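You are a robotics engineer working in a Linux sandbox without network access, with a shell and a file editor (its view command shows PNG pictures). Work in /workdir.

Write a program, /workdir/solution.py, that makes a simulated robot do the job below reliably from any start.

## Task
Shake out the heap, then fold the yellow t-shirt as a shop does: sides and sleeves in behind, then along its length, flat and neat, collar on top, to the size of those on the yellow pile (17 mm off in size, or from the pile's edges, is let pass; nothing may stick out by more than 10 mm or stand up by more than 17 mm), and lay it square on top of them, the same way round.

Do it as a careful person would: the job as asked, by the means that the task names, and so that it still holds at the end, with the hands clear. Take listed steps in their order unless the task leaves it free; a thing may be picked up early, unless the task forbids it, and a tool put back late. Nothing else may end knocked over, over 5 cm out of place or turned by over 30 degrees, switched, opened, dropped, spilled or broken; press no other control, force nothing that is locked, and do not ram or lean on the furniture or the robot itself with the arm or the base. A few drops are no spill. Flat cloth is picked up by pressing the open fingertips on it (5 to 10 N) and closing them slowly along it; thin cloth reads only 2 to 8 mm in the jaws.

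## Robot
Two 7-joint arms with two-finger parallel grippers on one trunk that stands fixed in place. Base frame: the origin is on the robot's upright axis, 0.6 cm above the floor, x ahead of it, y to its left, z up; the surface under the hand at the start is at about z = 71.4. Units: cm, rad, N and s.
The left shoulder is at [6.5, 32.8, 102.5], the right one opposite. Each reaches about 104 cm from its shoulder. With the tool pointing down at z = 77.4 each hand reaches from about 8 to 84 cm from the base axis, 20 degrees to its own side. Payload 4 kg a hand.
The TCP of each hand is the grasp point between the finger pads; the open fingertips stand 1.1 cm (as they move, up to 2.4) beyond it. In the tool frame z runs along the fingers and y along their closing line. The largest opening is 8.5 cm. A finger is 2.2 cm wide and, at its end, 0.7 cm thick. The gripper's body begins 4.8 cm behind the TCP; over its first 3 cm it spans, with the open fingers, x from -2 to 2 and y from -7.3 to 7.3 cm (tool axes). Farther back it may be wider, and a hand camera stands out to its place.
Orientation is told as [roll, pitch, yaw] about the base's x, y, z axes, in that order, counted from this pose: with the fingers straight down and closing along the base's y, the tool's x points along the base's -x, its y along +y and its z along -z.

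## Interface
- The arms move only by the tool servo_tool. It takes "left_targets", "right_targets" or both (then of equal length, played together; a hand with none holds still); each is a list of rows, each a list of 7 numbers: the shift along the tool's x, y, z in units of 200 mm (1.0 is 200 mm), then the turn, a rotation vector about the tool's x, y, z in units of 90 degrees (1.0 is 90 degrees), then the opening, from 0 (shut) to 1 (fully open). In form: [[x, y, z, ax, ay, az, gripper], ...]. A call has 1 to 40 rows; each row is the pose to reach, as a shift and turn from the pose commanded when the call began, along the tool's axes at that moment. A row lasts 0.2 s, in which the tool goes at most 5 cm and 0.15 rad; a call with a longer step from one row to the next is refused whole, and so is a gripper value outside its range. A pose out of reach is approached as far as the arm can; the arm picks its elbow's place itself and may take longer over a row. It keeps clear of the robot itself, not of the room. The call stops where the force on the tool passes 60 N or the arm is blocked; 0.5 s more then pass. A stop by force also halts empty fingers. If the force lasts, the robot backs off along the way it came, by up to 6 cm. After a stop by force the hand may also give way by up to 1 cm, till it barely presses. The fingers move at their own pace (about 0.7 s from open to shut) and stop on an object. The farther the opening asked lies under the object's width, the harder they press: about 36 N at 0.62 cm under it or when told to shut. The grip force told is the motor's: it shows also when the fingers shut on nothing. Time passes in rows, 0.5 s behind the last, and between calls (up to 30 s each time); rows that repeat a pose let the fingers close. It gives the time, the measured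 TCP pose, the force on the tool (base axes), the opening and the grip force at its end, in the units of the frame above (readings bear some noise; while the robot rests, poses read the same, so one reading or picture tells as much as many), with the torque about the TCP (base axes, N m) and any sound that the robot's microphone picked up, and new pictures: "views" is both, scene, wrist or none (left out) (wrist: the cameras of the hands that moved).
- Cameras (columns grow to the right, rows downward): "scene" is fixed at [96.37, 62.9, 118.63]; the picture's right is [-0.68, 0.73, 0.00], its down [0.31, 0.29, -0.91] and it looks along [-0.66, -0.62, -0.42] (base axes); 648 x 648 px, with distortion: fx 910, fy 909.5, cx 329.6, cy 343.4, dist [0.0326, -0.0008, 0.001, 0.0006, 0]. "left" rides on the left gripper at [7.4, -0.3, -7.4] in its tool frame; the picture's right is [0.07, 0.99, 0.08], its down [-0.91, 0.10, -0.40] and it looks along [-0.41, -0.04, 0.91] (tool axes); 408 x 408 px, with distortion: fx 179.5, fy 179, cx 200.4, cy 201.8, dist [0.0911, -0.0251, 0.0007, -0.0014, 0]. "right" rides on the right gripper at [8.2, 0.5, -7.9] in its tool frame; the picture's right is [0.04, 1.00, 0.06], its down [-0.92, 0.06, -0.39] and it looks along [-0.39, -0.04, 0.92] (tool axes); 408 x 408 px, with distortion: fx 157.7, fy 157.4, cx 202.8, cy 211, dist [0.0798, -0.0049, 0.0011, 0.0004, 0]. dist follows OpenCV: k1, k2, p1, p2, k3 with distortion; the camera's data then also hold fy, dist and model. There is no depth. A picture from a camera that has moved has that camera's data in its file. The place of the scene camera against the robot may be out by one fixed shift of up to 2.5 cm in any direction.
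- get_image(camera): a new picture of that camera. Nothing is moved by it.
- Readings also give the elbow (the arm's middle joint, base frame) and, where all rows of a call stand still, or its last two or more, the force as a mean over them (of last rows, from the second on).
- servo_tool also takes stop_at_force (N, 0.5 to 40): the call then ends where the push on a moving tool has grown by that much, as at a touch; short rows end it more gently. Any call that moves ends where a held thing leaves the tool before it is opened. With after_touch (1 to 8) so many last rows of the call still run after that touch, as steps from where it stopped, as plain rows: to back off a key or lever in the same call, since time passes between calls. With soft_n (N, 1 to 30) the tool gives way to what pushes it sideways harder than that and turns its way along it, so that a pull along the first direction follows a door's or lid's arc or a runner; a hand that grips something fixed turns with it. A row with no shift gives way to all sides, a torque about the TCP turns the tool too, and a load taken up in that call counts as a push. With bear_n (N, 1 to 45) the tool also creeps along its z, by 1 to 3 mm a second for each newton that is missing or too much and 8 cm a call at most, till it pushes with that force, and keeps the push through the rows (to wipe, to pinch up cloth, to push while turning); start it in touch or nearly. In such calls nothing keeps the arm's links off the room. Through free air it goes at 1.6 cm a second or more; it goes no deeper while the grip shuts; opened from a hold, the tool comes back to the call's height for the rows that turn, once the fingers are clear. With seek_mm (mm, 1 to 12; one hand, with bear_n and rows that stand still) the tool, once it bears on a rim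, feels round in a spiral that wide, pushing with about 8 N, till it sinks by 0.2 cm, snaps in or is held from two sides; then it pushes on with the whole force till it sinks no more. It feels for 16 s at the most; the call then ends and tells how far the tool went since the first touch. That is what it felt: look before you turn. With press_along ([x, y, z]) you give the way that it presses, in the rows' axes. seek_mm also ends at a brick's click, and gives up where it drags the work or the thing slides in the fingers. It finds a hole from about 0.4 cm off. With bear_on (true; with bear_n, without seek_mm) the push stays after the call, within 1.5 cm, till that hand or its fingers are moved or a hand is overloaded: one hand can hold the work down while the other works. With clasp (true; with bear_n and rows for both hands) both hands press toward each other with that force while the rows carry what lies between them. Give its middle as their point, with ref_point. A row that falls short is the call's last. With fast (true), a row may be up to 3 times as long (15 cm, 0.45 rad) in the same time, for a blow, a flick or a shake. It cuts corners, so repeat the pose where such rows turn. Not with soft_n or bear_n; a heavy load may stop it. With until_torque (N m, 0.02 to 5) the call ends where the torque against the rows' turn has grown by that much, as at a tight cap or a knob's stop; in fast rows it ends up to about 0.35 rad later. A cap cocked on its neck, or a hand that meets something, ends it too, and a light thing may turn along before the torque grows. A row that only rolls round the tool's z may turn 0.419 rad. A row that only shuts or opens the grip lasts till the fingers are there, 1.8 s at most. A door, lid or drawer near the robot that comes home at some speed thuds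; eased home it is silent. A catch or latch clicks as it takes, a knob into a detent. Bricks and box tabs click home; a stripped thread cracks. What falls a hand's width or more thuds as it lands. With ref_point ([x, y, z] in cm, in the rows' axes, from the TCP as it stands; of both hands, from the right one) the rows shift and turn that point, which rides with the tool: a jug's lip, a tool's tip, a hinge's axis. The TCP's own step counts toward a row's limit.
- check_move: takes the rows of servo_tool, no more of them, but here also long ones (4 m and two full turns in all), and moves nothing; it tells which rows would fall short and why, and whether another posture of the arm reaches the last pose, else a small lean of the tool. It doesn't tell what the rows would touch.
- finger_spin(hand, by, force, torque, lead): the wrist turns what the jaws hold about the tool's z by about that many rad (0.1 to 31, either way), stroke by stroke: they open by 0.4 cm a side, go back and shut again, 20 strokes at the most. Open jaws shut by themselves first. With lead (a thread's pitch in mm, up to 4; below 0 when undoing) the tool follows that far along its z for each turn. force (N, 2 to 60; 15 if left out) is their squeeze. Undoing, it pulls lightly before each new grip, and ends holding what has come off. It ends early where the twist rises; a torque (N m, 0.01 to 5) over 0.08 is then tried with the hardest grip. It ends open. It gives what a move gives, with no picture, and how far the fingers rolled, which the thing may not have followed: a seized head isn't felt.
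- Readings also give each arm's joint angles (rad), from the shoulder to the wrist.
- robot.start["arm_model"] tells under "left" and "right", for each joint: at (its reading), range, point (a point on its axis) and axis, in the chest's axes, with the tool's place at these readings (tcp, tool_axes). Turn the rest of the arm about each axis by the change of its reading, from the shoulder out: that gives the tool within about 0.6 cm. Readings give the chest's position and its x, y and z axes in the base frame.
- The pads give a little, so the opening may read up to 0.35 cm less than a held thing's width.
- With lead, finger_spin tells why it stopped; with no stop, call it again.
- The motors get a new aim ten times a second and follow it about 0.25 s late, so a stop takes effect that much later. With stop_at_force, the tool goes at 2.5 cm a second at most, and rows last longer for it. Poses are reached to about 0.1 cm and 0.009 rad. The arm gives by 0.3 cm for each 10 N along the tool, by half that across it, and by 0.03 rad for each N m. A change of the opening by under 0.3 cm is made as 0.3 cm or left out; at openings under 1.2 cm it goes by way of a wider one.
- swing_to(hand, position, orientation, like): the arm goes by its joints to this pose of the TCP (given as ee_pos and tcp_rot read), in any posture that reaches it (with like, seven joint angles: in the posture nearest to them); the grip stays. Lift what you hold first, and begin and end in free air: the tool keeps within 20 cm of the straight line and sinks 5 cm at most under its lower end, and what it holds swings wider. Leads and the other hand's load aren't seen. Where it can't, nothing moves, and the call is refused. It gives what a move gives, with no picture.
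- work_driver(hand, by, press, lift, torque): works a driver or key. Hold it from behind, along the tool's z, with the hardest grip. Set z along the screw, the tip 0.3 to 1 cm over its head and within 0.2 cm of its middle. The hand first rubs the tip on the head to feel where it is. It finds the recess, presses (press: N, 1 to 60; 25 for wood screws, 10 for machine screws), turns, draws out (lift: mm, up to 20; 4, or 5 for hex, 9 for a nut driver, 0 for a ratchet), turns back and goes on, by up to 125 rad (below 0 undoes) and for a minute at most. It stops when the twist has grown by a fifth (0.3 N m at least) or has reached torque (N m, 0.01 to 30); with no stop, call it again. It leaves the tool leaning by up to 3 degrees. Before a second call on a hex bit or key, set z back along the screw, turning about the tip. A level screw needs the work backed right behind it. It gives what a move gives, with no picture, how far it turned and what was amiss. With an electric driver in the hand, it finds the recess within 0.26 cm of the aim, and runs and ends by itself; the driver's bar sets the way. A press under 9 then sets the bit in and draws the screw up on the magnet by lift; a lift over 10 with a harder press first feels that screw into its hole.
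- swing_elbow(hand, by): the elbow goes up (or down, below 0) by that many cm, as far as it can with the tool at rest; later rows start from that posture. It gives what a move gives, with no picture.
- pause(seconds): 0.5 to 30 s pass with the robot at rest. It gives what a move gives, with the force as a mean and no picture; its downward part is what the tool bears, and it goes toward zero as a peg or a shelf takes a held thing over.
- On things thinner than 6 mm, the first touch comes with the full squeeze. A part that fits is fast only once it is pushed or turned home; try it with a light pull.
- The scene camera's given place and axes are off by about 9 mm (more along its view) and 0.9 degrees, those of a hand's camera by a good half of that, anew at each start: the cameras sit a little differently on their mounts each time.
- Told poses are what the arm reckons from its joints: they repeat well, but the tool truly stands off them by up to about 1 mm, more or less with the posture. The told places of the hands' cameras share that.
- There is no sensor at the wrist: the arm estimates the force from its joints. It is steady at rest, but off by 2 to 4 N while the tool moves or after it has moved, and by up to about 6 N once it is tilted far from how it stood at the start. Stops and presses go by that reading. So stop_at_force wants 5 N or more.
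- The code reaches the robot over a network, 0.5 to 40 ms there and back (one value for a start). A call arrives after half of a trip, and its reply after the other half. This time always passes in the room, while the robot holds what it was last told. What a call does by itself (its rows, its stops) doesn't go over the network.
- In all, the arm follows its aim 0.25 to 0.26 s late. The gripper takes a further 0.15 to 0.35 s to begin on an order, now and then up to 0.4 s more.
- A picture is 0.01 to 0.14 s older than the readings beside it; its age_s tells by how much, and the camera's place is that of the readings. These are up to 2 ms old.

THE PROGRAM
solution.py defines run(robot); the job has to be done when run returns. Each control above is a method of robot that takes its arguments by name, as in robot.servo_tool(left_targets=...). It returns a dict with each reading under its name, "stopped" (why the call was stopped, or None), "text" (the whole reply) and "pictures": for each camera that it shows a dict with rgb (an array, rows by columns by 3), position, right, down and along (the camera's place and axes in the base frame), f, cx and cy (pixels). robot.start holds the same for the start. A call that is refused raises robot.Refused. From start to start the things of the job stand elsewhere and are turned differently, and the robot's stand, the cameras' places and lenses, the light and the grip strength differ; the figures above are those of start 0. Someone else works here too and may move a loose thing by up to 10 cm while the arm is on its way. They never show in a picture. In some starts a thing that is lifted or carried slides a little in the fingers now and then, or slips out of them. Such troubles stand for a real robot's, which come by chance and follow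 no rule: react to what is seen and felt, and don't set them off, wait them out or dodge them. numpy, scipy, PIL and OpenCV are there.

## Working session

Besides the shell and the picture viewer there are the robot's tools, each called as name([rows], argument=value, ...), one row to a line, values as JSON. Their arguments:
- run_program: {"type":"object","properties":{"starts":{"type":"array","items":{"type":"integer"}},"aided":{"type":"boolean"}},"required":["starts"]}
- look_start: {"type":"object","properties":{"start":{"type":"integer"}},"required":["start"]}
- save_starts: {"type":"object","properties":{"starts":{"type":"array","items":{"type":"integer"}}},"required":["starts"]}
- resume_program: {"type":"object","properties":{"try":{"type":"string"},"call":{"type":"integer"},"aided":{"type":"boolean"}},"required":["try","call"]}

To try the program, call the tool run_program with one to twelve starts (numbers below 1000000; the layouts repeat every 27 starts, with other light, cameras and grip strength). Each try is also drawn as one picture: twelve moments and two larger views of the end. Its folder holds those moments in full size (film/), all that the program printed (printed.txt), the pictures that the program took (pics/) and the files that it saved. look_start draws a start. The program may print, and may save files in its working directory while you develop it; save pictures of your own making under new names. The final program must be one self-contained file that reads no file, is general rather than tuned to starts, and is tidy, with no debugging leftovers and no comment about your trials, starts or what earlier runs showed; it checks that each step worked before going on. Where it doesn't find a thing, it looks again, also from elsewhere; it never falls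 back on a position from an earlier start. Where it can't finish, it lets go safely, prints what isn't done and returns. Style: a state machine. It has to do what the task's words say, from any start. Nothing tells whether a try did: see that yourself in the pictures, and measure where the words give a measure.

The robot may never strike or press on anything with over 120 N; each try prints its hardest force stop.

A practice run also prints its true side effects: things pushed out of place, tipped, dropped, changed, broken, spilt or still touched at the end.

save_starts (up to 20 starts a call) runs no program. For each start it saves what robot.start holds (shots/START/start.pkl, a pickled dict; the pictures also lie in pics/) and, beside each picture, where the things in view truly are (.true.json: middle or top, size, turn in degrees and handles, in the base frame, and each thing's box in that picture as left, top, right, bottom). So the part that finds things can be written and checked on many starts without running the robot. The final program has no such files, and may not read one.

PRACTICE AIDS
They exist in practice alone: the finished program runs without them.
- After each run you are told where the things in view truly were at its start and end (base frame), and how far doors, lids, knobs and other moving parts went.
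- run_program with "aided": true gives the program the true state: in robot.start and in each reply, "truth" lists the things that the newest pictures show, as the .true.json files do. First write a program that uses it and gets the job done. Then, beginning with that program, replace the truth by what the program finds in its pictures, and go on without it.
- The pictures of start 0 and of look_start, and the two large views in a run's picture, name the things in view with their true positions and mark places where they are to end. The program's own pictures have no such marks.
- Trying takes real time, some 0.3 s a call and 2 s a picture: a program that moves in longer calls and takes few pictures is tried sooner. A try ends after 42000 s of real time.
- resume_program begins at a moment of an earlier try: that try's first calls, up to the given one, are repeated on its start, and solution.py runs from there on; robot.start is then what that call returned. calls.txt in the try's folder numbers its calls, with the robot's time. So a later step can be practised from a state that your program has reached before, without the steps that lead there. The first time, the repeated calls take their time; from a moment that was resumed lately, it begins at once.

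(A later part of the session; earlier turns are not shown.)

```bash
cd /workdir && cat src/n_hands.py
```

```text
# ---------------------------------------------------------------- handling cloth

# Where the inner fingertip comes down, the way from there into the cloth, the opening,
# how much the closing direction matters, and how thick the cloth lies there.
Grip = namedtuple("Grip", "xy inward gap strict thick", defaults=(1.0, 0.0))

# Where a held point goes and how high over the table, how far the cloth has been turned
# by then, and how far it has been turned over (0.5 while it hangs).
Stop = namedtuple("Stop", "xy height turn over", defaults=(0.0, 0.5))

MOST_LEAN = 1.05
MOST_TURN = 2.7


class Hands(Bench):
    """Plans and plays pinches, and the ways that the pinched cloth is carried."""

    def body_height(self, hand, p):
        middles, radii = self.arm[hand].balls(p)
        return (middles[2:, 2] - radii[2:]).min() - self.z

    def crowding(self, hand, p, height):
        """How far the hand's body reaches into other things, if these are that high."""
        middles, radii = (part[2:12] for part in self.arm[hand].balls(p))
        over = np.maximum(middles[:, 2] - self.z - height, 0)
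        aside = np.maximum(self.table.off_things(middles[:, :2]), 0)
        return max(0.0, (radii - np.hypot(over, aside)).max())

    def pinches(self, hand, grip, floor=0.0):
        """(cost, pose, closing direction) of the ways to take a grip, cheapest first."""
        arm, found = self.arm[hand], []
        bearing = arm.bearing(grip.xy)
        for off, side in product(np.radians(np.arange(-75, 76, 15)), (1, -1)):
            closing = heading(angle_of(grip.inward) + off)
            turn = wrap(angle_of(closing) + side * np.pi / 2 - bearing)
            for leans in (np.arange(0, 0.25, 0.05), np.arange(0.25, MOST_LEAN + 0.01, 0.05),
                          -np.arange(0.25, 0.65, 0.05)) if abs(turn) < MOST_TURN else ():
                for lean in leans:
                    tilt = lean * heading(bearing + turn) + grip.thick / grip.gap * closing
                    p = pose(grip.xy - closing * grip.gap / 2, self.z + floor + np.sin(abs(lean)), bearing + turn,
                             tilt, grip.gap)
                    if arm.reaches(p) and arm.reaches(changed(p, 3)):
                        found.append((grip.strict * off ** 2 + lean ** 2 + 0.02 * turn ** 2,
                                      set_down(p, self.z + floor), closing))
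                        break
        if not floor:
            found = [(cost + 0.03 * self.crowding(hand, p, 10.0), p, closing) for cost, p, closing in found
                     if self.table.off_things(fingertips(p)[:, :2]).min() > 0.3 and self.table.edge.into(p[:2])[0] > 0.3
                     and self.crowding(hand, p, 4.0) < 0.3 and self.body_height(hand, p) > 0]
        return sorted(found, key=lambda f: f[0])

    def holding(self, hand, stop, yaw, lean):
        """A pose in reach that holds cloth at the stop, or None."""
        arm = self.arm[hand]
        if abs(yaw - arm.bearing(stop.xy)) > MOST_TURN:
            return None
        p = arm.leaning(pose(stop.xy, self.z + stop.height, yaw, lean), 1.6)
        if p is None or not arm.reaches(p):
            return None
        p = changed(set_down(changed(p, gap=1.5), p[Z]), gap=0.0)
        return p if self.body_height(hand, p) > min(stop.height - 1.0, 5.0) else None

    def dodging(self, hand, stop, beside, spread):
        """The lean that takes a wrist away from the other arm, whose hand is at the stop beside."""
        shoulder = self.arm[other(hand)].shoulder[:2]
        line = beside.xy - shoulder
        off = shoulder + np.clip((stop.xy - shoulder) @ line / (line @ line), 0, 1) * line - stop.xy
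        return unit(off) * np.clip(0.035 * (spread - np.linalg.norm(off)), 0, 0.7)

    def carries(self, hand, pinches, course, leans, toward, most):
        """(cost, poses, balls) of the best ways to carry a pinch along the course.

        The hand turns so that its pads lie along the cloth while that hangs; `toward` points from
        the held edge into the cloth.
        """
        trials = []
        for cost, p, closing in pinches:
            twist = -2 * wrap(angle_of(closing) - angle_of(toward))
            trials += [(cost + V['twist'] * (twist * (1 - share)) ** 2 + 0.03 * (twist * share) ** 2, p, twist * share)
                       for share in ((1.0, 0.7, 0.35, 0.0) if abs(twist) > 0.6 else (1.0,))]
        found = []
        for cost, p, twist in sorted(trials, key=lambda t: t[0]):
            path = [p]
            for stop, lean in zip(course, leans):
                path.append(self.holding(hand, stop, p[YAW] + stop.turn + stop.over * twist, lean))
                if path[-1] is None:
                    break
            else:
                halfway = [(a + b) / 2 for a, b in zip(path, path[1:])]
                over = self.raised(hand, p, self.z + 16)
                found.append((cost, path, [self.arm[hand].balls(q) for q in path + halfway + [over]]))
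                if len(found) == most:
                    break
        return found

    def plan(self, grips, courses, toward, hands=None):
        """The poses, from the pinch on, of the hands that best take these grips along their courses; or None."""
        orders = [hands] if hands else list(permutations(HANDS, len(grips)))
        pinches = {(h, k): self.pinches(h, grips[k]) for order in orders for k, h in enumerate(order)}
        for spread in (26, 33, 42) if len(grips) > 1 else (0,):
            options = []
            for order in orders:
                ways = []
                for k, h in enumerate(order):
                    leans = [self.dodging(h, *stops, spread) for stops in zip(courses[k], courses[-1 - k])]
                    ways.append(self.carries(h, pinches[h, k], courses[k], leans, toward, 50 if spread else 1))
                far = sum(np.linalg.norm(g.xy - self.arm[h].shoulder[:2]) for g, h in zip(grips, order))
                options += [(sum(w[0] for w in choice) + 0.002 * far, order, choice) for choice in product(*ways)]
            for cost, order, choice in sorted(options, key=lambda o: o[0]):
                if not spread or all(room_between(*balls) > 1.5 for balls in zip(choice[0][2], choice[1][2])):
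                    print('PLAN %.2f' % cost, spread, *[(h, w[1][0], w[1][-1]) for h, w in zip(order, choice)])  #DEV
                    self.grips = dict(zip(order, grips)); self.cost = cost, spread  #DEV
                    return {h: w[1] for h, w in zip(order, choice)}
        return None

    def grip_at(self, tip, inward, bite, strict=1.0, thick=0.0):
        """A grip on a corner or edge, deeper in where other things or the table's edge leave no room."""
        gap = bite + 1.2
        for deeper in np.arange(0.0, 6.0, 0.5):
            xy = tip + (bite + deeper) * inward
            if self.table.off_things(xy - (gap + 0.7) * inward)[0] > 1.0 \
                    and self.table.edge.into(xy - gap / 2 * inward)[0] > 0.5:
                break
        return Grip(xy, inward, gap, strict, thick)

    def pinch(self, poses, park=True):
        """Presses the open fingertips on the cloth and shuts them along it."""
        idle = {h: self.parked(h, self.centre) for h in HANDS if park and h not in poses}
        self.travel({**idle, **poses})
        above = {}
        for h, p in poses.items():
            along = tool_frame(p)[1][:, 2]
            above[h] = changed(p, 0.8, shift=0.6 * along[:2] / along[2])
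        self.carry({h: changed(p, 2.2) for h, p in above.items()}, {"step": 1.1, **above}, empty=True)
        self.play({h: [p] * 5 for h, p in above.items()}, bear_n=7)
        if V['still'] and park and len(poses) > 1:
            self.play({h: [changed(self.at[h], gap=p[GAP] * share, shift=V['still'] * (1 - share) * (self.grips[h].xy - p[:2])) for share in (0.8, 0.6, 0.4, 0.2, 0.0)]
                       for h, p in poses.items()})
        else:
            self.play({h: [changed(self.at[h], gap=p[GAP] * share) for share in (0.65, 0.3, 0.0)]
                       for h, p in poses.items()})
        snap(self)  #DEV
        if not all(self.holds(h) for h in poses):
            raise Trouble("a pinch took no cloth")

    def holds(self, hand):
        return self.at[hand][GAP] == 0 and self.opening(hand) > 0.06

    def carry(self, *stations, step=4.6, empty=False):
        """Goes through the stations, and checks that the hands got there with what they hold."""
        arrived = self.go(*stations, step=step)
        if not empty and not all(self.holds(h) for h in HANDS if h in stations[-1]):
            raise Trouble("the cloth slipped out of a hand")
        off = max(np.linalg.norm(self.at[h][:3] - stations[-1][h][:3]) for h in HANDS if h in stations[-1])
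        if not arrived and off > 1.5:
            raise Trouble("a hand didn't get to its place")

    def follow(self, paths, first, last=None, step=4.6):
        stations = [dict(zip(paths, poses)) for poses in zip(*paths.values())]
        self.carry(*stations[first:last], step=step)
        snap(self)  #DEV

    def let_go(self, *hands, gap=4.5):
        self.play({h: [changed(self.at[h], gap=gap)] for h in hands})

    def wipe_off(self, ways, length):
        """Opens a little and strokes the pinched cloth flat, each hand along its way."""
        self.let_go(*ways, gap=V['open'])
        ends = {h: self.raised(h, changed(self.at[h], shift=length * way), self.at[h][Z]) for h, way in ways.items()}
        self.go({"step": 1.0, **ends}, {"step": 2.0, **{h: self.raised(h, p, p[Z] + 4) for h, p in ends.items()}})
        snap(self)  #DEV

    def carrying(self, hand, xy, height, yaw=None, lean=(0.0, 0.0)):
        """A pose in reach that holds cloth high over a place."""
        arm = self.arm[hand]
        bearing = arm.bearing(xy)
        turn = 0.0 if yaw is None else np.clip(yaw - bearing, -2.5, 2.5)
        p = arm.leaning(pose(xy, self.z + height, bearing + turn, lean), 1.6)
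        if p is None:
            raise Trouble("a place is out of reach")
        return p

    def carrying_pair(self, frame, width, height, yaws):
        """Poses that hold cloth left and right of a frame, with the wrists spread as far as the arms need."""
        for spread in np.arange(0.0, 0.81, 0.05):
            poses = {h: self.carrying(h, frame.out((0, SIDE[h] * width / 2)), height, yaws[h],
                                      -SIDE[h] * spread * frame.left) for h in HANDS}
            if self.clearance(poses) > 2.5:
                return poses
        raise Trouble("the arms are in each other's way")

    def shake(self, *hands, by=9.0, times=2):
        self.play({h: [changed(self.at[h], dz) for dz in (-by, 0) * times + (0,)] for h in hands}, fast=True)
```

```bash
cd /workdir && cat src/b_vision.py
```

```text
# ---------------------------------------------------------------- seeing

INNER_SLOPE = 0.6        # of a hand camera's last ray, against the tool's axis, that passes the fingers


class Eye:
    """What has been learnt about one hand's camera."""

    def __init__(self):
        self.mount = np.zeros(6)            # shift and turn from the told place, in its own axes
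        self.table_tint = np.zeros(2)       # log(red / green), log(green / blue)
        self.cloth_tint = 0.85              # log(green / blue) of the cloth over the table's
        self.outer_slope = 0.4              # of its last ray on the side away from the fingers


class View:
    """A picture of a hand's camera, with the camera's place."""

    def __init__(self, picture, eye, tool_axes):
        self.rgb = np.asarray(picture["rgb"])
        self.eye = eye
        self.tool_axes = tool_axes
        self.told = (np.array(picture["position"], float),
                     np.array([picture["right"], picture["down"], picture["along"]], float).T)
        self.matrix = np.array([[picture["f"], 0, picture["cx"]],
                                [0, picture.get("fy", picture["f"]), picture["cy"]], [0, 0, 1]], float)
        self.dist = np.array(picture.get("dist", np.zeros(5)), float)
        self.logs = np.log(cv2.GaussianBlur(self.rgb.astype(np.float32), (0, 0), 0.7) + 4)
        self.remount(eye.mount)

    def remount(self, mount):
        position, axes = self.told
        self.position = position + axes @ mount[:3]
        self.axes = axes @ cv2.Rodrigues(mount[3:])[0]

    def pixels(self, points):
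        """Where points of the base frame show; far outside the picture if they don't."""
        local = (points - self.position.astype(points.dtype)) @ self.axes.astype(points.dtype)
        depth = np.maximum(local[..., 2], 0.1)
        x, y = local[..., 0] / depth, local[..., 1] / depth
        k1, k2, p1, p2, k3 = self.dist.tolist()
        r2 = np.minimum(x * x + y * y, 4.0)
        gain = 1 + r2 * (k1 + r2 * (k2 + r2 * k3))
        (fx, _, cx), (_, fy, cy) = self.matrix[:2].tolist()
        u = fx * (x * gain + 2 * p1 * x * y + p2 * (r2 + 2 * x * x)) + cx
        v = fy * (y * gain + 2 * p2 * x * y + p1 * (r2 + 2 * y * y)) + cy
        return np.stack([np.where(r2 < 3.0, u, -1000), v], -1)

    def clear(self):
        """The part of the picture that the hand itself doesn't hide."""
        ray = self.tool_axes @ [-INNER_SLOPE, 0, 1]
        mask = np.zeros(self.rgb.shape[:2], np.float32)
        mask[2:int(self.pixels(self.position + ray)[1]), 2:-2] = 1
        return mask

    def outer_slope(self):
        slopes = np.arange(0.1, 0.8, 0.01)
        rows = self.pixels(self.position + np.c_[slopes, 0 * slopes, 0 * slopes + 1] @ self.tool_axes.T)[:, 1]
        return slopes[np.argmin(np.abs(rows - 12))]

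    def tints(self):
        """How much redder and how much yellower than the table each pixel is."""
        red, green, blue = np.moveaxis(self.logs, -1, 0)
        redder, yellower = self.eye.table_tint.tolist()
        return red - green - redder, green - blue - yellower

    def yellowness(self):
        """About 1 on the cloth and 0 on the table."""
        redder, yellower = self.tints()
        share = (1 - np.exp(-yellower)) / float(1 - np.exp(-self.eye.cloth_tint))
        return np.where((redder < 0.7 * yellower) & (redder > -0.12), share, np.minimum(share, 0)).astype(np.float32)

    def redness(self):
        redder, yellower = self.tints()
        return ((redder > 0.5 * self.eye.cloth_tint) & (redder > 0.8 * yellower)).astype(np.float32)

    def bareness(self):
        """1 where the picture is smooth and has the table's colour."""
        redder, yellower = (cv2.GaussianBlur(t, (0, 0), 1.5) for t in self.tints())
        rough = ndimage.gaussian_gradient_magnitude(self.logs[..., 2], 1.2)
        return ((np.abs(redder) < 0.07) & (np.abs(yellower) < 0.15) & (rough < 0.035)).astype(np.float32)


class Grid:
    """A map of a level rectangle seen from above; its rows run against the way `up`."""

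    def __init__(self, centre, size, cell, up=0.0):
        self.cell = cell
        self.shape = (int(size[0] / cell), int(size[1] / cell))
        self.steps = -cell * np.array([across(heading(up)), heading(up)])
        self.corner = np.asarray(centre[:2]) - np.array(self.shape[::-1]) / 2 @ self.steps
        rows, cols = np.indices(self.shape)
        self.points = self.to_xy(np.stack([cols, rows], -1)).astype(np.float32)

    def to_xy(self, cells):
        return self.corner + np.asarray(cells, float) @ self.steps

    def to_cells(self, xy):
        return (np.asarray(xy) - self.corner) @ self.steps.T / self.cell ** 2

    def draw(self, view, z, *images):
        """Images of the view, laid on the level z."""
        uv = view.pixels(np.dstack([self.points, np.full(self.shape, z, np.float32)])).astype(np.float32)
        return [cv2.remap(image, uv, None, cv2.INTER_LINEAR) for image in images]

    def read(self, image, xy):
        cells = self.to_cells(xy)
        return ndimage.map_coordinates(image, [np.atleast_1d(cells[..., 1]), np.atleast_1d(cells[..., 0])],
                                       order=1, mode="nearest")

    def fill(self, polygon):
        corners = np.round(16 * self.to_cells(polygon)).astype(np.int32)
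        return cv2.fillPoly(np.zeros(self.shape, np.uint8), [corners], 1, shift=4) > 0

    def depth(self, mask):
        """How far inside the mask each cell lies; below 0 outside."""
        inside = cv2.distanceTransform(mask.astype(np.uint8), cv2.DIST_L2, 5)
        outside = cv2.distanceTransform((~mask).astype(np.uint8), cv2.DIST_L2, 5)
        return self.cell * np.clip(np.where(mask, inside - 0.5, 0.5 - outside), -1e4, 1e4)

    def grown(self, mask, by):
        return self.depth(mask) > -by

    def area(self, mask):
        return np.count_nonzero(mask) * self.cell ** 2

    def patches(self, mask, least):
        """The connected parts of the mask with at least that area, largest first."""
        _, labels, stats, _ = cv2.connectedComponentsWithStats(mask.astype(np.uint8), connectivity=4)
        areas = stats[1:, cv2.CC_STAT_AREA] * self.cell ** 2
        return [labels == k + 1 for k in np.argsort(-areas) if areas[k] >= least]

    def middle(self, mask):
        return self.points[mask].mean(0, dtype=float)

    def outline(self, mask):
        contours = cv2.findContours(mask.astype(np.uint8), cv2.RETR_EXTERNAL, cv2.CHAIN_APPROX_NONE)[0]
        return self.to_xy(max(contours, key=len)[:, 0])

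    def hull(self, mask):
        return self.to_xy(cv2.convexHull(cv2.findNonZero(mask.astype(np.uint8)))[:, 0])


class Frame:
    """A place and a bearing on the table; its coordinates are (ahead, to the left)."""

    def __init__(self, origin, angle):
        self.origin, self.angle = np.array(origin[:2], float), float(angle)
        self.ahead = heading(angle)
        self.left = across(self.ahead)

    def out(self, local):
        return self.origin + np.asarray(local, float) @ np.array([self.ahead, self.left])

    def into(self, xy):
        return (np.asarray(xy, float) - self.origin) @ np.array([self.ahead, self.left]).T

    @staticmethod
    def matching(local, xy):
        """The frame that brings the local points nearest to the seen ones."""
        a, b = local - local.mean(0), xy - xy.mean(0)
        angle = np.arctan2((a[:, 0] * b[:, 1] - a[:, 1] * b[:, 0]).sum(), (a * b).sum())
        return Frame(xy.mean(0) - Frame((0, 0), angle).out(local.mean(0)), angle)


# The print's white spots (small hub, window, large hub) from a folded shirt's middle, collar ahead.
PRINT_SPOTS = np.array([[-6.1, -3.6], [-0.5, 2.35], [-5.0, 3.0]])


def find_prints(view, centre, span, z):
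    """The white spots of each whole print that lies flat on the level z."""
    grid = Grid(centre, (span, span), max(0.15, span / 600))
    yellow, red, blue = grid.draw(view, z, view.yellowness(), view.redness(), view.rgb[..., 2].astype(np.float32))
    found = []
    for cloth in grid.patches(yellow > 0.5, 150):
        inner = grid.fill(grid.outline(cloth)) & ~cloth
        if grid.area(inner) < 25 or grid.area(inner & (red > 0.5)) < 3:
            continue
        white = inner & (blue > 0.4 * np.median(blue[cloth]) + 0.6 * np.percentile(blue[inner], 95))
        spots = np.array([grid.middle(s) for s in grid.patches(white, 0.3)[:3]])
        if len(spots) < 3:
            continue
        spots = spots[np.argsort(np.linalg.norm(np.roll(spots, 1, 0) - np.roll(spots, 2, 0), axis=1))]
        if np.abs(Frame.matching(PRINT_SPOTS, spots).out(PRINT_SPOTS) - spots).max() < 0.8:
            found.append(spots)
    return found


def learn_colours(view, pile, z):
    """Takes the tints of table and cloth for the view's camera from the pile and its surroundings."""
    grid = Grid(pile.origin, (44, 44), 0.4)
    logs, clear = grid.draw(view, z, view.logs, view.clear())
    depth = grid.depth(grid.fill(pile.out(rectangle(21, 18))))
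    tints = -np.diff(logs, axis=2)
    ring, top = (clear > 0.99) & (depth < -4) & (depth > -8), (clear > 0.99) & (depth > 1) & (depth < 3)
    if grid.area(ring) > 100 and grid.area(top) > 30:
        view.eye.table_tint = np.median(tints[ring], 0)
        view.eye.cloth_tint = float(np.median(tints[top][:, 1]) - view.eye.table_tint[1])


Sighting = namedtuple("Sighting", "view spots pixels")


def calibrate(sightings, z, felt_z=None):
    """Fits the cameras' mounts and the spots' place to the sightings; gives the spots and their height."""
    eyes = list(dict.fromkeys(s.view.eye for s in sightings))
    spread = np.tile([0.4, 0.4, 0.8, 0.008, 0.008, 0.008], len(eyes))

    def misfit(x):
        points = np.c_[x[:6].reshape(3, 2), [x[6]] * 3]
        errors = [x[7:] / spread, [(x[6] - z) / 2 if felt_z is None else (x[6] - felt_z) / 0.1]]
        for view, _, pixels in sightings:
            view.remount(x[7:].reshape(-1, 6)[eyes.index(view.eye)])
            errors.append((view.pixels(points) - pixels).ravel() / 0.3)
        return np.concatenate(errors)

    guess = np.r_[np.median([s.spots for s in sightings], 0).ravel(), z, 0 * spread]
    fit = optimize.least_squares(misfit, guess, loss="soft_l1", max_nfev=80)
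    if np.abs(fit.fun).max() > 8:
        return None
    for eye, mount in zip(eyes, fit.x[7:].reshape(-1, 6)):
        eye.mount = mount
    return fit.x[:6].reshape(3, 2), float(fit.x[6])


class Table:
    """The table's top round the shirt: where it is bare, and its near edge."""

    def __init__(self, views, heap, z):
        self.grid = grid = Grid(heap, (130, 130), 0.5)
        near = np.linalg.norm(grid.points - heap, axis=2)
        bare, cloth = np.zeros(grid.shape, bool), np.zeros(grid.shape, bool)
        for view in views:
            smooth, yellow = grid.draw(view, z, view.bareness() * view.clear(), view.yellowness())
            for patch in grid.patches(grid.grown(smooth > 0.5, -0.7), 500):
                if near[patch].min() < 20:
                    bare |= grid.grown(patch, 1.2)
            for patch in grid.patches(yellow > 0.6, 80):
                if near[patch].min() < 5:
                    cloth |= grid.fill(grid.hull(patch))
        if grid.area(bare) < 1000:
            raise Trouble("the table round the shirt wasn't seen")
        hull = grid.hull(bare)
        self.top = grid.depth(grid.fill(hull))
        free = (bare | grid.grown(cloth, 3.5)) & (self.top > 0)
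        self.free = ~np.any(grid.patches(~free, 8), 0)
        self.room = grid.depth(self.free)
        self.edge = self.near_edge(grid.outline(self.top > 0), grid.depth(bare), heap)
        self.clear = grid.depth(self.free | (self.edge.into(grid.points)[..., 0] < 2.5))

    def off_things(self, xy):
        """How far these places lie from the other things."""
        return self.grid.read(self.clear, xy)

    def near_edge(self, rim, bare_depth, heap):
        """A frame on the edge that faces the robot, pointing across the table."""
        rim = rim[self.grid.read(bare_depth, rim) > -0.8]
        best = (0, None)
        for angle in angle_of(heap) + np.radians(np.arange(-60, 60, 1.0)):
            offsets = rim @ heading(angle)
            on = offsets < offsets.min() + 1.5
            best = max(best, (on.sum(), on), key=lambda b: b[0])
        points = rim[best[1]]
        ahead = np.linalg.svd(points - points.mean(0), full_matrices=False)[2][1]
        ahead *= np.sign(ahead @ (heap - points.mean(0)))
        return Frame(heap - ((heap - points.mean(0)) @ ahead) * ahead, angle_of(ahead))


def find_heap(views, pile, z):
    """The middle of the largest yellow patch that lies on bare table and isn't the pile, or None."""
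    grid = Grid((60, 0), (110, 190), 0.5)
    best = (0, None)
    for view in views:
        yellow, bare = grid.draw(view, z + 3, view.yellowness() * view.clear(), view.bareness())
        yellow[grid.fill(pile.out(rectangle(27, 23)))] = 0
        for patch in grid.patches(yellow > 0.7, 80):
            ring = grid.grown(patch, 6) & ~grid.grown(patch, 3)
            if bare[ring].mean() > 0.35:
                best = max(best, (grid.area(patch), grid.middle(patch)), key=lambda b: b[0])
    return best[1]


def find_cloth(view, centre, z, hidden):
    """The largest yellow silhouette on the level z, without the box whose corners are given; or None."""
    grid = Grid(centre, (84, 84), 0.2)
    yellow, red = grid.draw(view, z, view.yellowness(), view.redness())
    if hidden is not None:
        rays = hidden - view.position
        shadow = view.position[:2] + rays[:, :2] * (z - view.position[2]) / rays[:, 2:]
        yellow[grid.fill(cv2.convexHull(shadow.astype(np.float32))[:, 0])] = 0
    patches = grid.patches(yellow > 0.55, 30)
    if not patches:
        return None
    mask = grid.fill(grid.outline(patches[0]))
    inked = np.zeros_like(mask)
    for hole in grid.patches(grid.grown(grid.grown(mask, 6), -6) & ~patches[0], 0.5):
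        if grid.area(hole & (red > 0.5)) > max(0.3, 0.08 * grid.area(hole)):
            inked |= hole
    return Blot(grid, mask | inked, inked)
```

```bash
cd /workdir && cat src/c_shirt.py src/m_bench.py
```

```text
# ---------------------------------------------------------------- the shirt's shape

# Its frame has the origin at the hem's middle and the collar ahead.
HEM, ARMPIT, CUFF, SLEEVE, SHOULDER, COLLAR, NECK = HALF_SHIRT = np.array(
    [[0, 15.85], [25.8, 15.85], [25.0, 20.2], [32.6, 24.5], [40.0, 13.4], [43.5, 5.2], [42.4, 2.0]])
MIRROR = np.array([1, -1])
SHIRT = np.r_[HALF_SHIRT, HALF_SHIRT[::-1] * MIRROR]


def dotted(polygon, spacing):
    """Evenly spaced points round a closed polygon."""
    ring = np.r_[polygon, polygon[:1]]
    way = np.r_[0, np.cumsum(np.linalg.norm(np.diff(ring, axis=0), axis=1))]
    marks = np.linspace(0, way[-1], int(way[-1] / spacing), endpoint=False)
    return np.c_[np.interp(marks, way, ring[:, 0]), np.interp(marks, way, ring[:, 1])]


RIM = dotted(SHIRT, 0.7)
LOWER_RIM = RIM[RIM[:, 0] < 19]
BODY_RIM = RIM[(np.abs(RIM[:, 1]) < 16) & (RIM[:, 0] > 4)]
PRINT_MIDDLE = np.array([29.0, 0.0])


class Blot:
    """The cloth's silhouette on the table."""

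    def __init__(self, grid, mask, inked):
        self.grid, self.mask, self.inked = grid, mask, inked & mask
        self.depth = grid.depth(mask)
        self.outline = grid.outline(mask)
        self.middle, self.area = grid.middle(mask), grid.area(mask)

    def inside(self, xy):
        return self.grid.read(self.depth, xy).astype(float)

    def fit(self, rim, guess):
        """The frame near the guess that lays the most of these rim points on the outline."""
        x = np.r_[guess.origin, guess.angle]
        for scale in (1.5, 0.3):
            x = optimize.least_squares(lambda x: self.inside(Frame(x, x[2]).out(rim)), x, loss="cauchy",
                                       f_scale=scale, jac=lambda x: self.slopes(rim, x), max_nfev=30).x
        return Frame(x, x[2])

    def slopes(self, rim, x):
        xy = Frame(x, x[2]).out(rim)
        gx, gy = ((self.inside(xy + d) - self.inside(xy - d)) / 0.8 for d in 0.4 * np.eye(2))
        return np.c_[gx, gy, gy * (xy[:, 0] - x[0]) - gx * (xy[:, 1] - x[1])]

    def agreement(self, rim, frame, within=1.0):
        return float(np.mean(np.abs(self.inside(frame.out(rim))) < within))

    def inward(self, xy):
        """The way from a point of the outline into the cloth."""
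        near = self.mask & (np.linalg.norm(self.grid.points - xy.astype(np.float32), axis=2) < 3.5)
        return unit(self.grid.middle(near) - xy)

    def tips(self, widest):
        """Corners of the outline with at most that angle, sharpest first."""
        disc = cv2.getStructuringElement(cv2.MORPH_ELLIPSE, (int(7 / self.grid.cell) | 1,) * 2).astype(np.float32)
        cover = cv2.filter2D(self.mask.astype(np.float32), -1, disc / disc.sum())
        angles = 2 * np.pi * self.grid.read(cover, self.outline)
        found = []
        for xy in self.outline[np.argsort(angles)][:np.count_nonzero(angles < widest)]:
            if all(np.linalg.norm(xy - tip) > 5 for tip in found):
                found.append(xy)
        return found

    def farthest(self, way, near, within):
        """The point of the outline near a place that lies farthest along a way."""
        off = np.linalg.norm(self.outline - near, axis=1)
        points = self.outline[off <= max(within, off.min())]
        return points[np.argmax(points @ way)]

    def as_flat(self):
        """The frame of the flat shirt that fits best."""
        frames = [self.fit(RIM, Frame(self.middle - 22 * heading(a), a)) for a in np.radians(np.arange(0, 360, 30))]
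        return max(frames, key=lambda f: self.agreement(RIM, f))

    def hem(self):
        """(agreement, frame) of the best place for the shirt's lower part."""
        best = (0.0, None)
        for a, b in permutations(self.tips(2.4), 2):
            frame = Frame((a + b) / 2, angle_of(a - b) - np.pi / 2)
            if 26 < np.linalg.norm(a - b) < 36 and abs(self.inside(frame.origin)[0]) < 2.5 \
                    and self.inside(frame.out((6, 0)))[0] > 3:
                frame = self.fit(LOWER_RIM, frame)
                best = max(best, (self.agreement(LOWER_RIM, frame, 1.3), frame), key=lambda f: f[0])
        return best

    def corner(self, frame, local):
        """(tip, way inward) of the square corner near a place of the frame, whose middle line runs through the cloth."""
        outward = unit(np.sign(local - frame.into(self.middle) * [1, 0]) @ np.array([frame.ahead, frame.left]))
        near = frame.out(local)
        points = self.outline[np.argsort(np.linalg.norm(self.outline - near, axis=1))[:int(7 / self.grid.cell)]]
        reach = points @ outward
        tip = points[reach > reach.max() - 0.5].mean(0)
        return tip + (reach.max() - tip @ outward) * outward, -outward

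    def box(self, angle):
        """(frame on the middle, length, width) of a nearly rectangular silhouette that lies about that way."""
        for _ in range(3):
            frame = Frame(self.middle, angle)
            x, y = frame.into(self.outline).T
            flank = (x > x.min() + 0.15 * np.ptp(x)) & (x < x.max() - 0.15 * np.ptp(x))
            left, right = (np.polyfit(x[flank & side], y[flank & side], 1) for side in (y > 0, y < 0))
            slope, offset = (left + right) / 2
            angle += np.arctan(slope)
        return Frame(frame.out(((x.min() + x.max()) / 2, offset)), angle), np.ptp(x), left[1] - right[1]


# ---------------------------------------------------------------- working at the table

PILE_HEIGHT = 3.6        # of the top shirt's print over the table, until both are measured
SIDE = {"left": 1.0, "right": -1.0}


class Bench(Motion):
    """The robot at its table, and what it has found there."""

    def __init__(self, robot):
        super().__init__(robot)
        self.eye = {h: Eye() for h in HANDS}
        self.z = 71.8
        self.pile_z = self.z + PILE_HEIGHT
        self.pile = self.table = None
        self.centre = None
        self.sightings = []

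    def picture(self, hand):
        view = View(self.robot.get_image(camera=hand)["pictures"][hand], self.eye[hand], self.axes(hand))
        view.eye.outer_slope = view.outer_slope()
        return view

    def parked(self, hand, busy):
        """Where a hand waits while the other works at the given place."""
        arm = self.arm[hand]
        bearing = SIDE[hand] * np.clip(SIDE[hand] * arm.bearing(busy) + 0.95, -0.2, 1.15)
        return pose(arm.shoulder[:2] + 42 * heading(bearing), self.z + 32, bearing, gap=self.at[hand][GAP])

    def travel(self, goals):
        """Takes empty hands to their goals, well over the things on the table."""
        safe = self.z + 16
        low = {h: self.raised(h, self.at[h], safe) for h in goals if self.at[h][Z] < safe - 1}
        over = {h: self.raised(h, p, max(p[Z], safe)) for h, p in goals.items()}
        stations = ([low] if low else []) + self.in_turn({**self.at, **low}, over)
        if not self.go(*stations, step=9):
            for h, p in over.items():
                if np.abs(self.at[h] - p)[:GAP].max() > 0.5:
                    self.swing(h, p)

    def in_turn(self, start, goals):
        """Stations to the goals: both hands at once, or one after the other where that leaves more room."""
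        def room(stations):
            least, now = 6.0, start
            for station in stations:
                goal = {**now, **station}
                for t in (0.25, 0.5, 0.75, 1.0):
                    least = min(least, self.clearance({h: now[h] + t * (goal[h] - now[h]) for h in HANDS}))
                now = goal
            return least

        singly = [{h: p} for h, p in goals.items()]
        return max([[goals], singly, singly[::-1]], key=room)

    def raised(self, hand, p, z):
        q = changed(p, z - p[Z])
        leant = self.arm[hand].leaning(q)
        return q if leant is None else leant

    def watch(self, hand, xy, z, distance, turn=0.0, aside=(0.0, 0.0), park=True):
        """A picture of a place from above, or None where the hand can't get there."""
        p = self.arm[hand].watching(np.r_[xy, z], distance, turn, aside)
        if p is None or p[Z] < self.z + 13:
            return None
        goals = {hand: p, other(hand): self.parked(other(hand), xy)} if park else {hand: p}
        if self.clearance(goals) < 3:
            return None
        self.travel(goals)
        self.rest()
        return self.picture(hand)

    def overlook(self, hand, xy, span, turn=0.0, park=True):
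        """A picture that takes in so much of the table round a place, or None."""
        outer = self.eye[hand].outer_slope
        return self.watch(hand, xy, self.z, span / (outer + INNER_SLOPE), turn, ((outer - INNER_SLOPE) / 2, 0), park)

    def nearer_hand(self, xy):
        return min(HANDS, key=lambda h: np.linalg.norm(self.arm[h].shoulder[:2] - xy))

    def look_round(self):
        """Finds the pile and the heap roughly."""
        for h in sorted(HANDS, key=lambda h: -SIDE[h] * self.at[h][Y]):
            self.swing(h, pose((42, 36 * SIDE[h]), self.z + 36, 0.0, gap=FULL_OPENING))
        views = []
        for hand, xy in (("left", (60, 20)), ("right", (60, -20)), ("right", (60, 10)), ("left", (60, -10)),
                         ("right", (48, -52)), ("left", (48, 52))):
            views.append(self.watch(hand, np.array(xy, float), self.z, 52))
            if views[-1] is None:
                views.pop()
                continue
            for spots in find_prints(views[-1], xy, 100, self.pile_z):
                self.pile = self.pile or Frame.matching(PRINT_SPOTS, spots)
            if self.pile and len(views) > 1:
                for view in views:
                    learn_colours(view, self.pile, self.pile_z)
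                self.centre = find_heap(views, self.pile, self.z)
                if self.centre is not None:
                    return
        raise Trouble("the heap and the pile weren't both found")

    def calibrate_cameras(self):
        """Looks at the pile's print from all sides, which fixes the cameras' mounts and the pile's place."""
        sightings = []
        for farther in (0, 5, -3):
            for hand in HANDS:
                for distance, turn, aside in ((30, 0, (0, 0)), (34, 1.2, (0, 0.3)), (42, 2.4, (0.1, -0.2)),
                                              (34, -1.2, (0, -0.3)), (29, -2.4, (0, 0))):
                    view = self.watch(hand, self.pile.origin, self.pile_z, distance + farther, turn, aside)
                    for spots in find_prints(view, self.pile.origin, 60, self.pile_z) if view else []:
                        self.pile = Frame.matching(PRINT_SPOTS, spots)
                        learn_colours(view, self.pile, self.pile_z)
                        sightings = [s for s in sightings if np.abs(s.spots - spots).max() < 4]
                        sightings.append(Sighting(view, spots, view.pixels(np.c_[spots, [self.pile_z] * 3])))
            fit = calibrate(sightings, self.pile_z) if len(sightings) >= 6 else None
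            if fit:
                self.pile, self.pile_z = Frame.matching(PRINT_SPOTS, fit[0]), fit[1]
                self.z, self.sightings = self.pile_z - PILE_HEIGHT, sightings
                return
            sightings = sightings[-3:]
        raise Trouble("the pile couldn't be measured")

    def map_table(self):
        views = [self.overlook(h, self.centre + 5 * unit(self.centre), 58) for h in HANDS[::-1]]
        views = [v for v in views if v]
        heap = find_heap(views, self.pile, self.z)
        if heap is None:
            raise Trouble("the heap wasn't found again")
        self.table = table = Table(views, heap, self.z)
        grid = table.grid
        reach = np.max([np.linalg.norm(grid.points - self.arm[h].shoulder[:2], axis=2) for h in HANDS], 0)
        merit = np.minimum(table.room, 23) - 0.1 * reach
        self.centre = grid.points.reshape(-1, 2)[np.argmax(merit)].astype(float)
        return heap

    def touch_table(self, heap):
        """Feels the table's height beside the heap."""
        grid = self.table.grid
        room = np.minimum(self.table.room, np.linalg.norm(grid.points - heap, axis=2) - 13)
        merit = np.minimum(room, 9) - 0.05 * np.linalg.norm(grid.points - 0.7 * self.centre, axis=2)
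        xy = grid.points.reshape(-1, 2)[np.argmax(merit)].astype(float)
        hand = self.nearer_hand(xy)
        p = self.raised(hand, pose(xy, 0, self.arm[hand].bearing(xy), gap=1.5), self.z + 1.0)
        self.travel({hand: p, other(hand): self.parked(other(hand), xy)})
        self.go({hand: changed(p, 2)}, {hand: p, "step": 0.7})
        self.play({hand: [p] * 10}, bear_n=9)
        felt = fingertips(self.measured(hand))[:, 2].min()
        self.go({hand: changed(p, 6)})
        if abs(felt - self.z) < 1.0:
            self.z = felt
            fit = calibrate(self.sightings, self.pile_z, felt + PILE_HEIGHT)
            if fit:
                self.pile, self.pile_z = Frame.matching(PRINT_SPOTS, fit[0]), fit[1]
```

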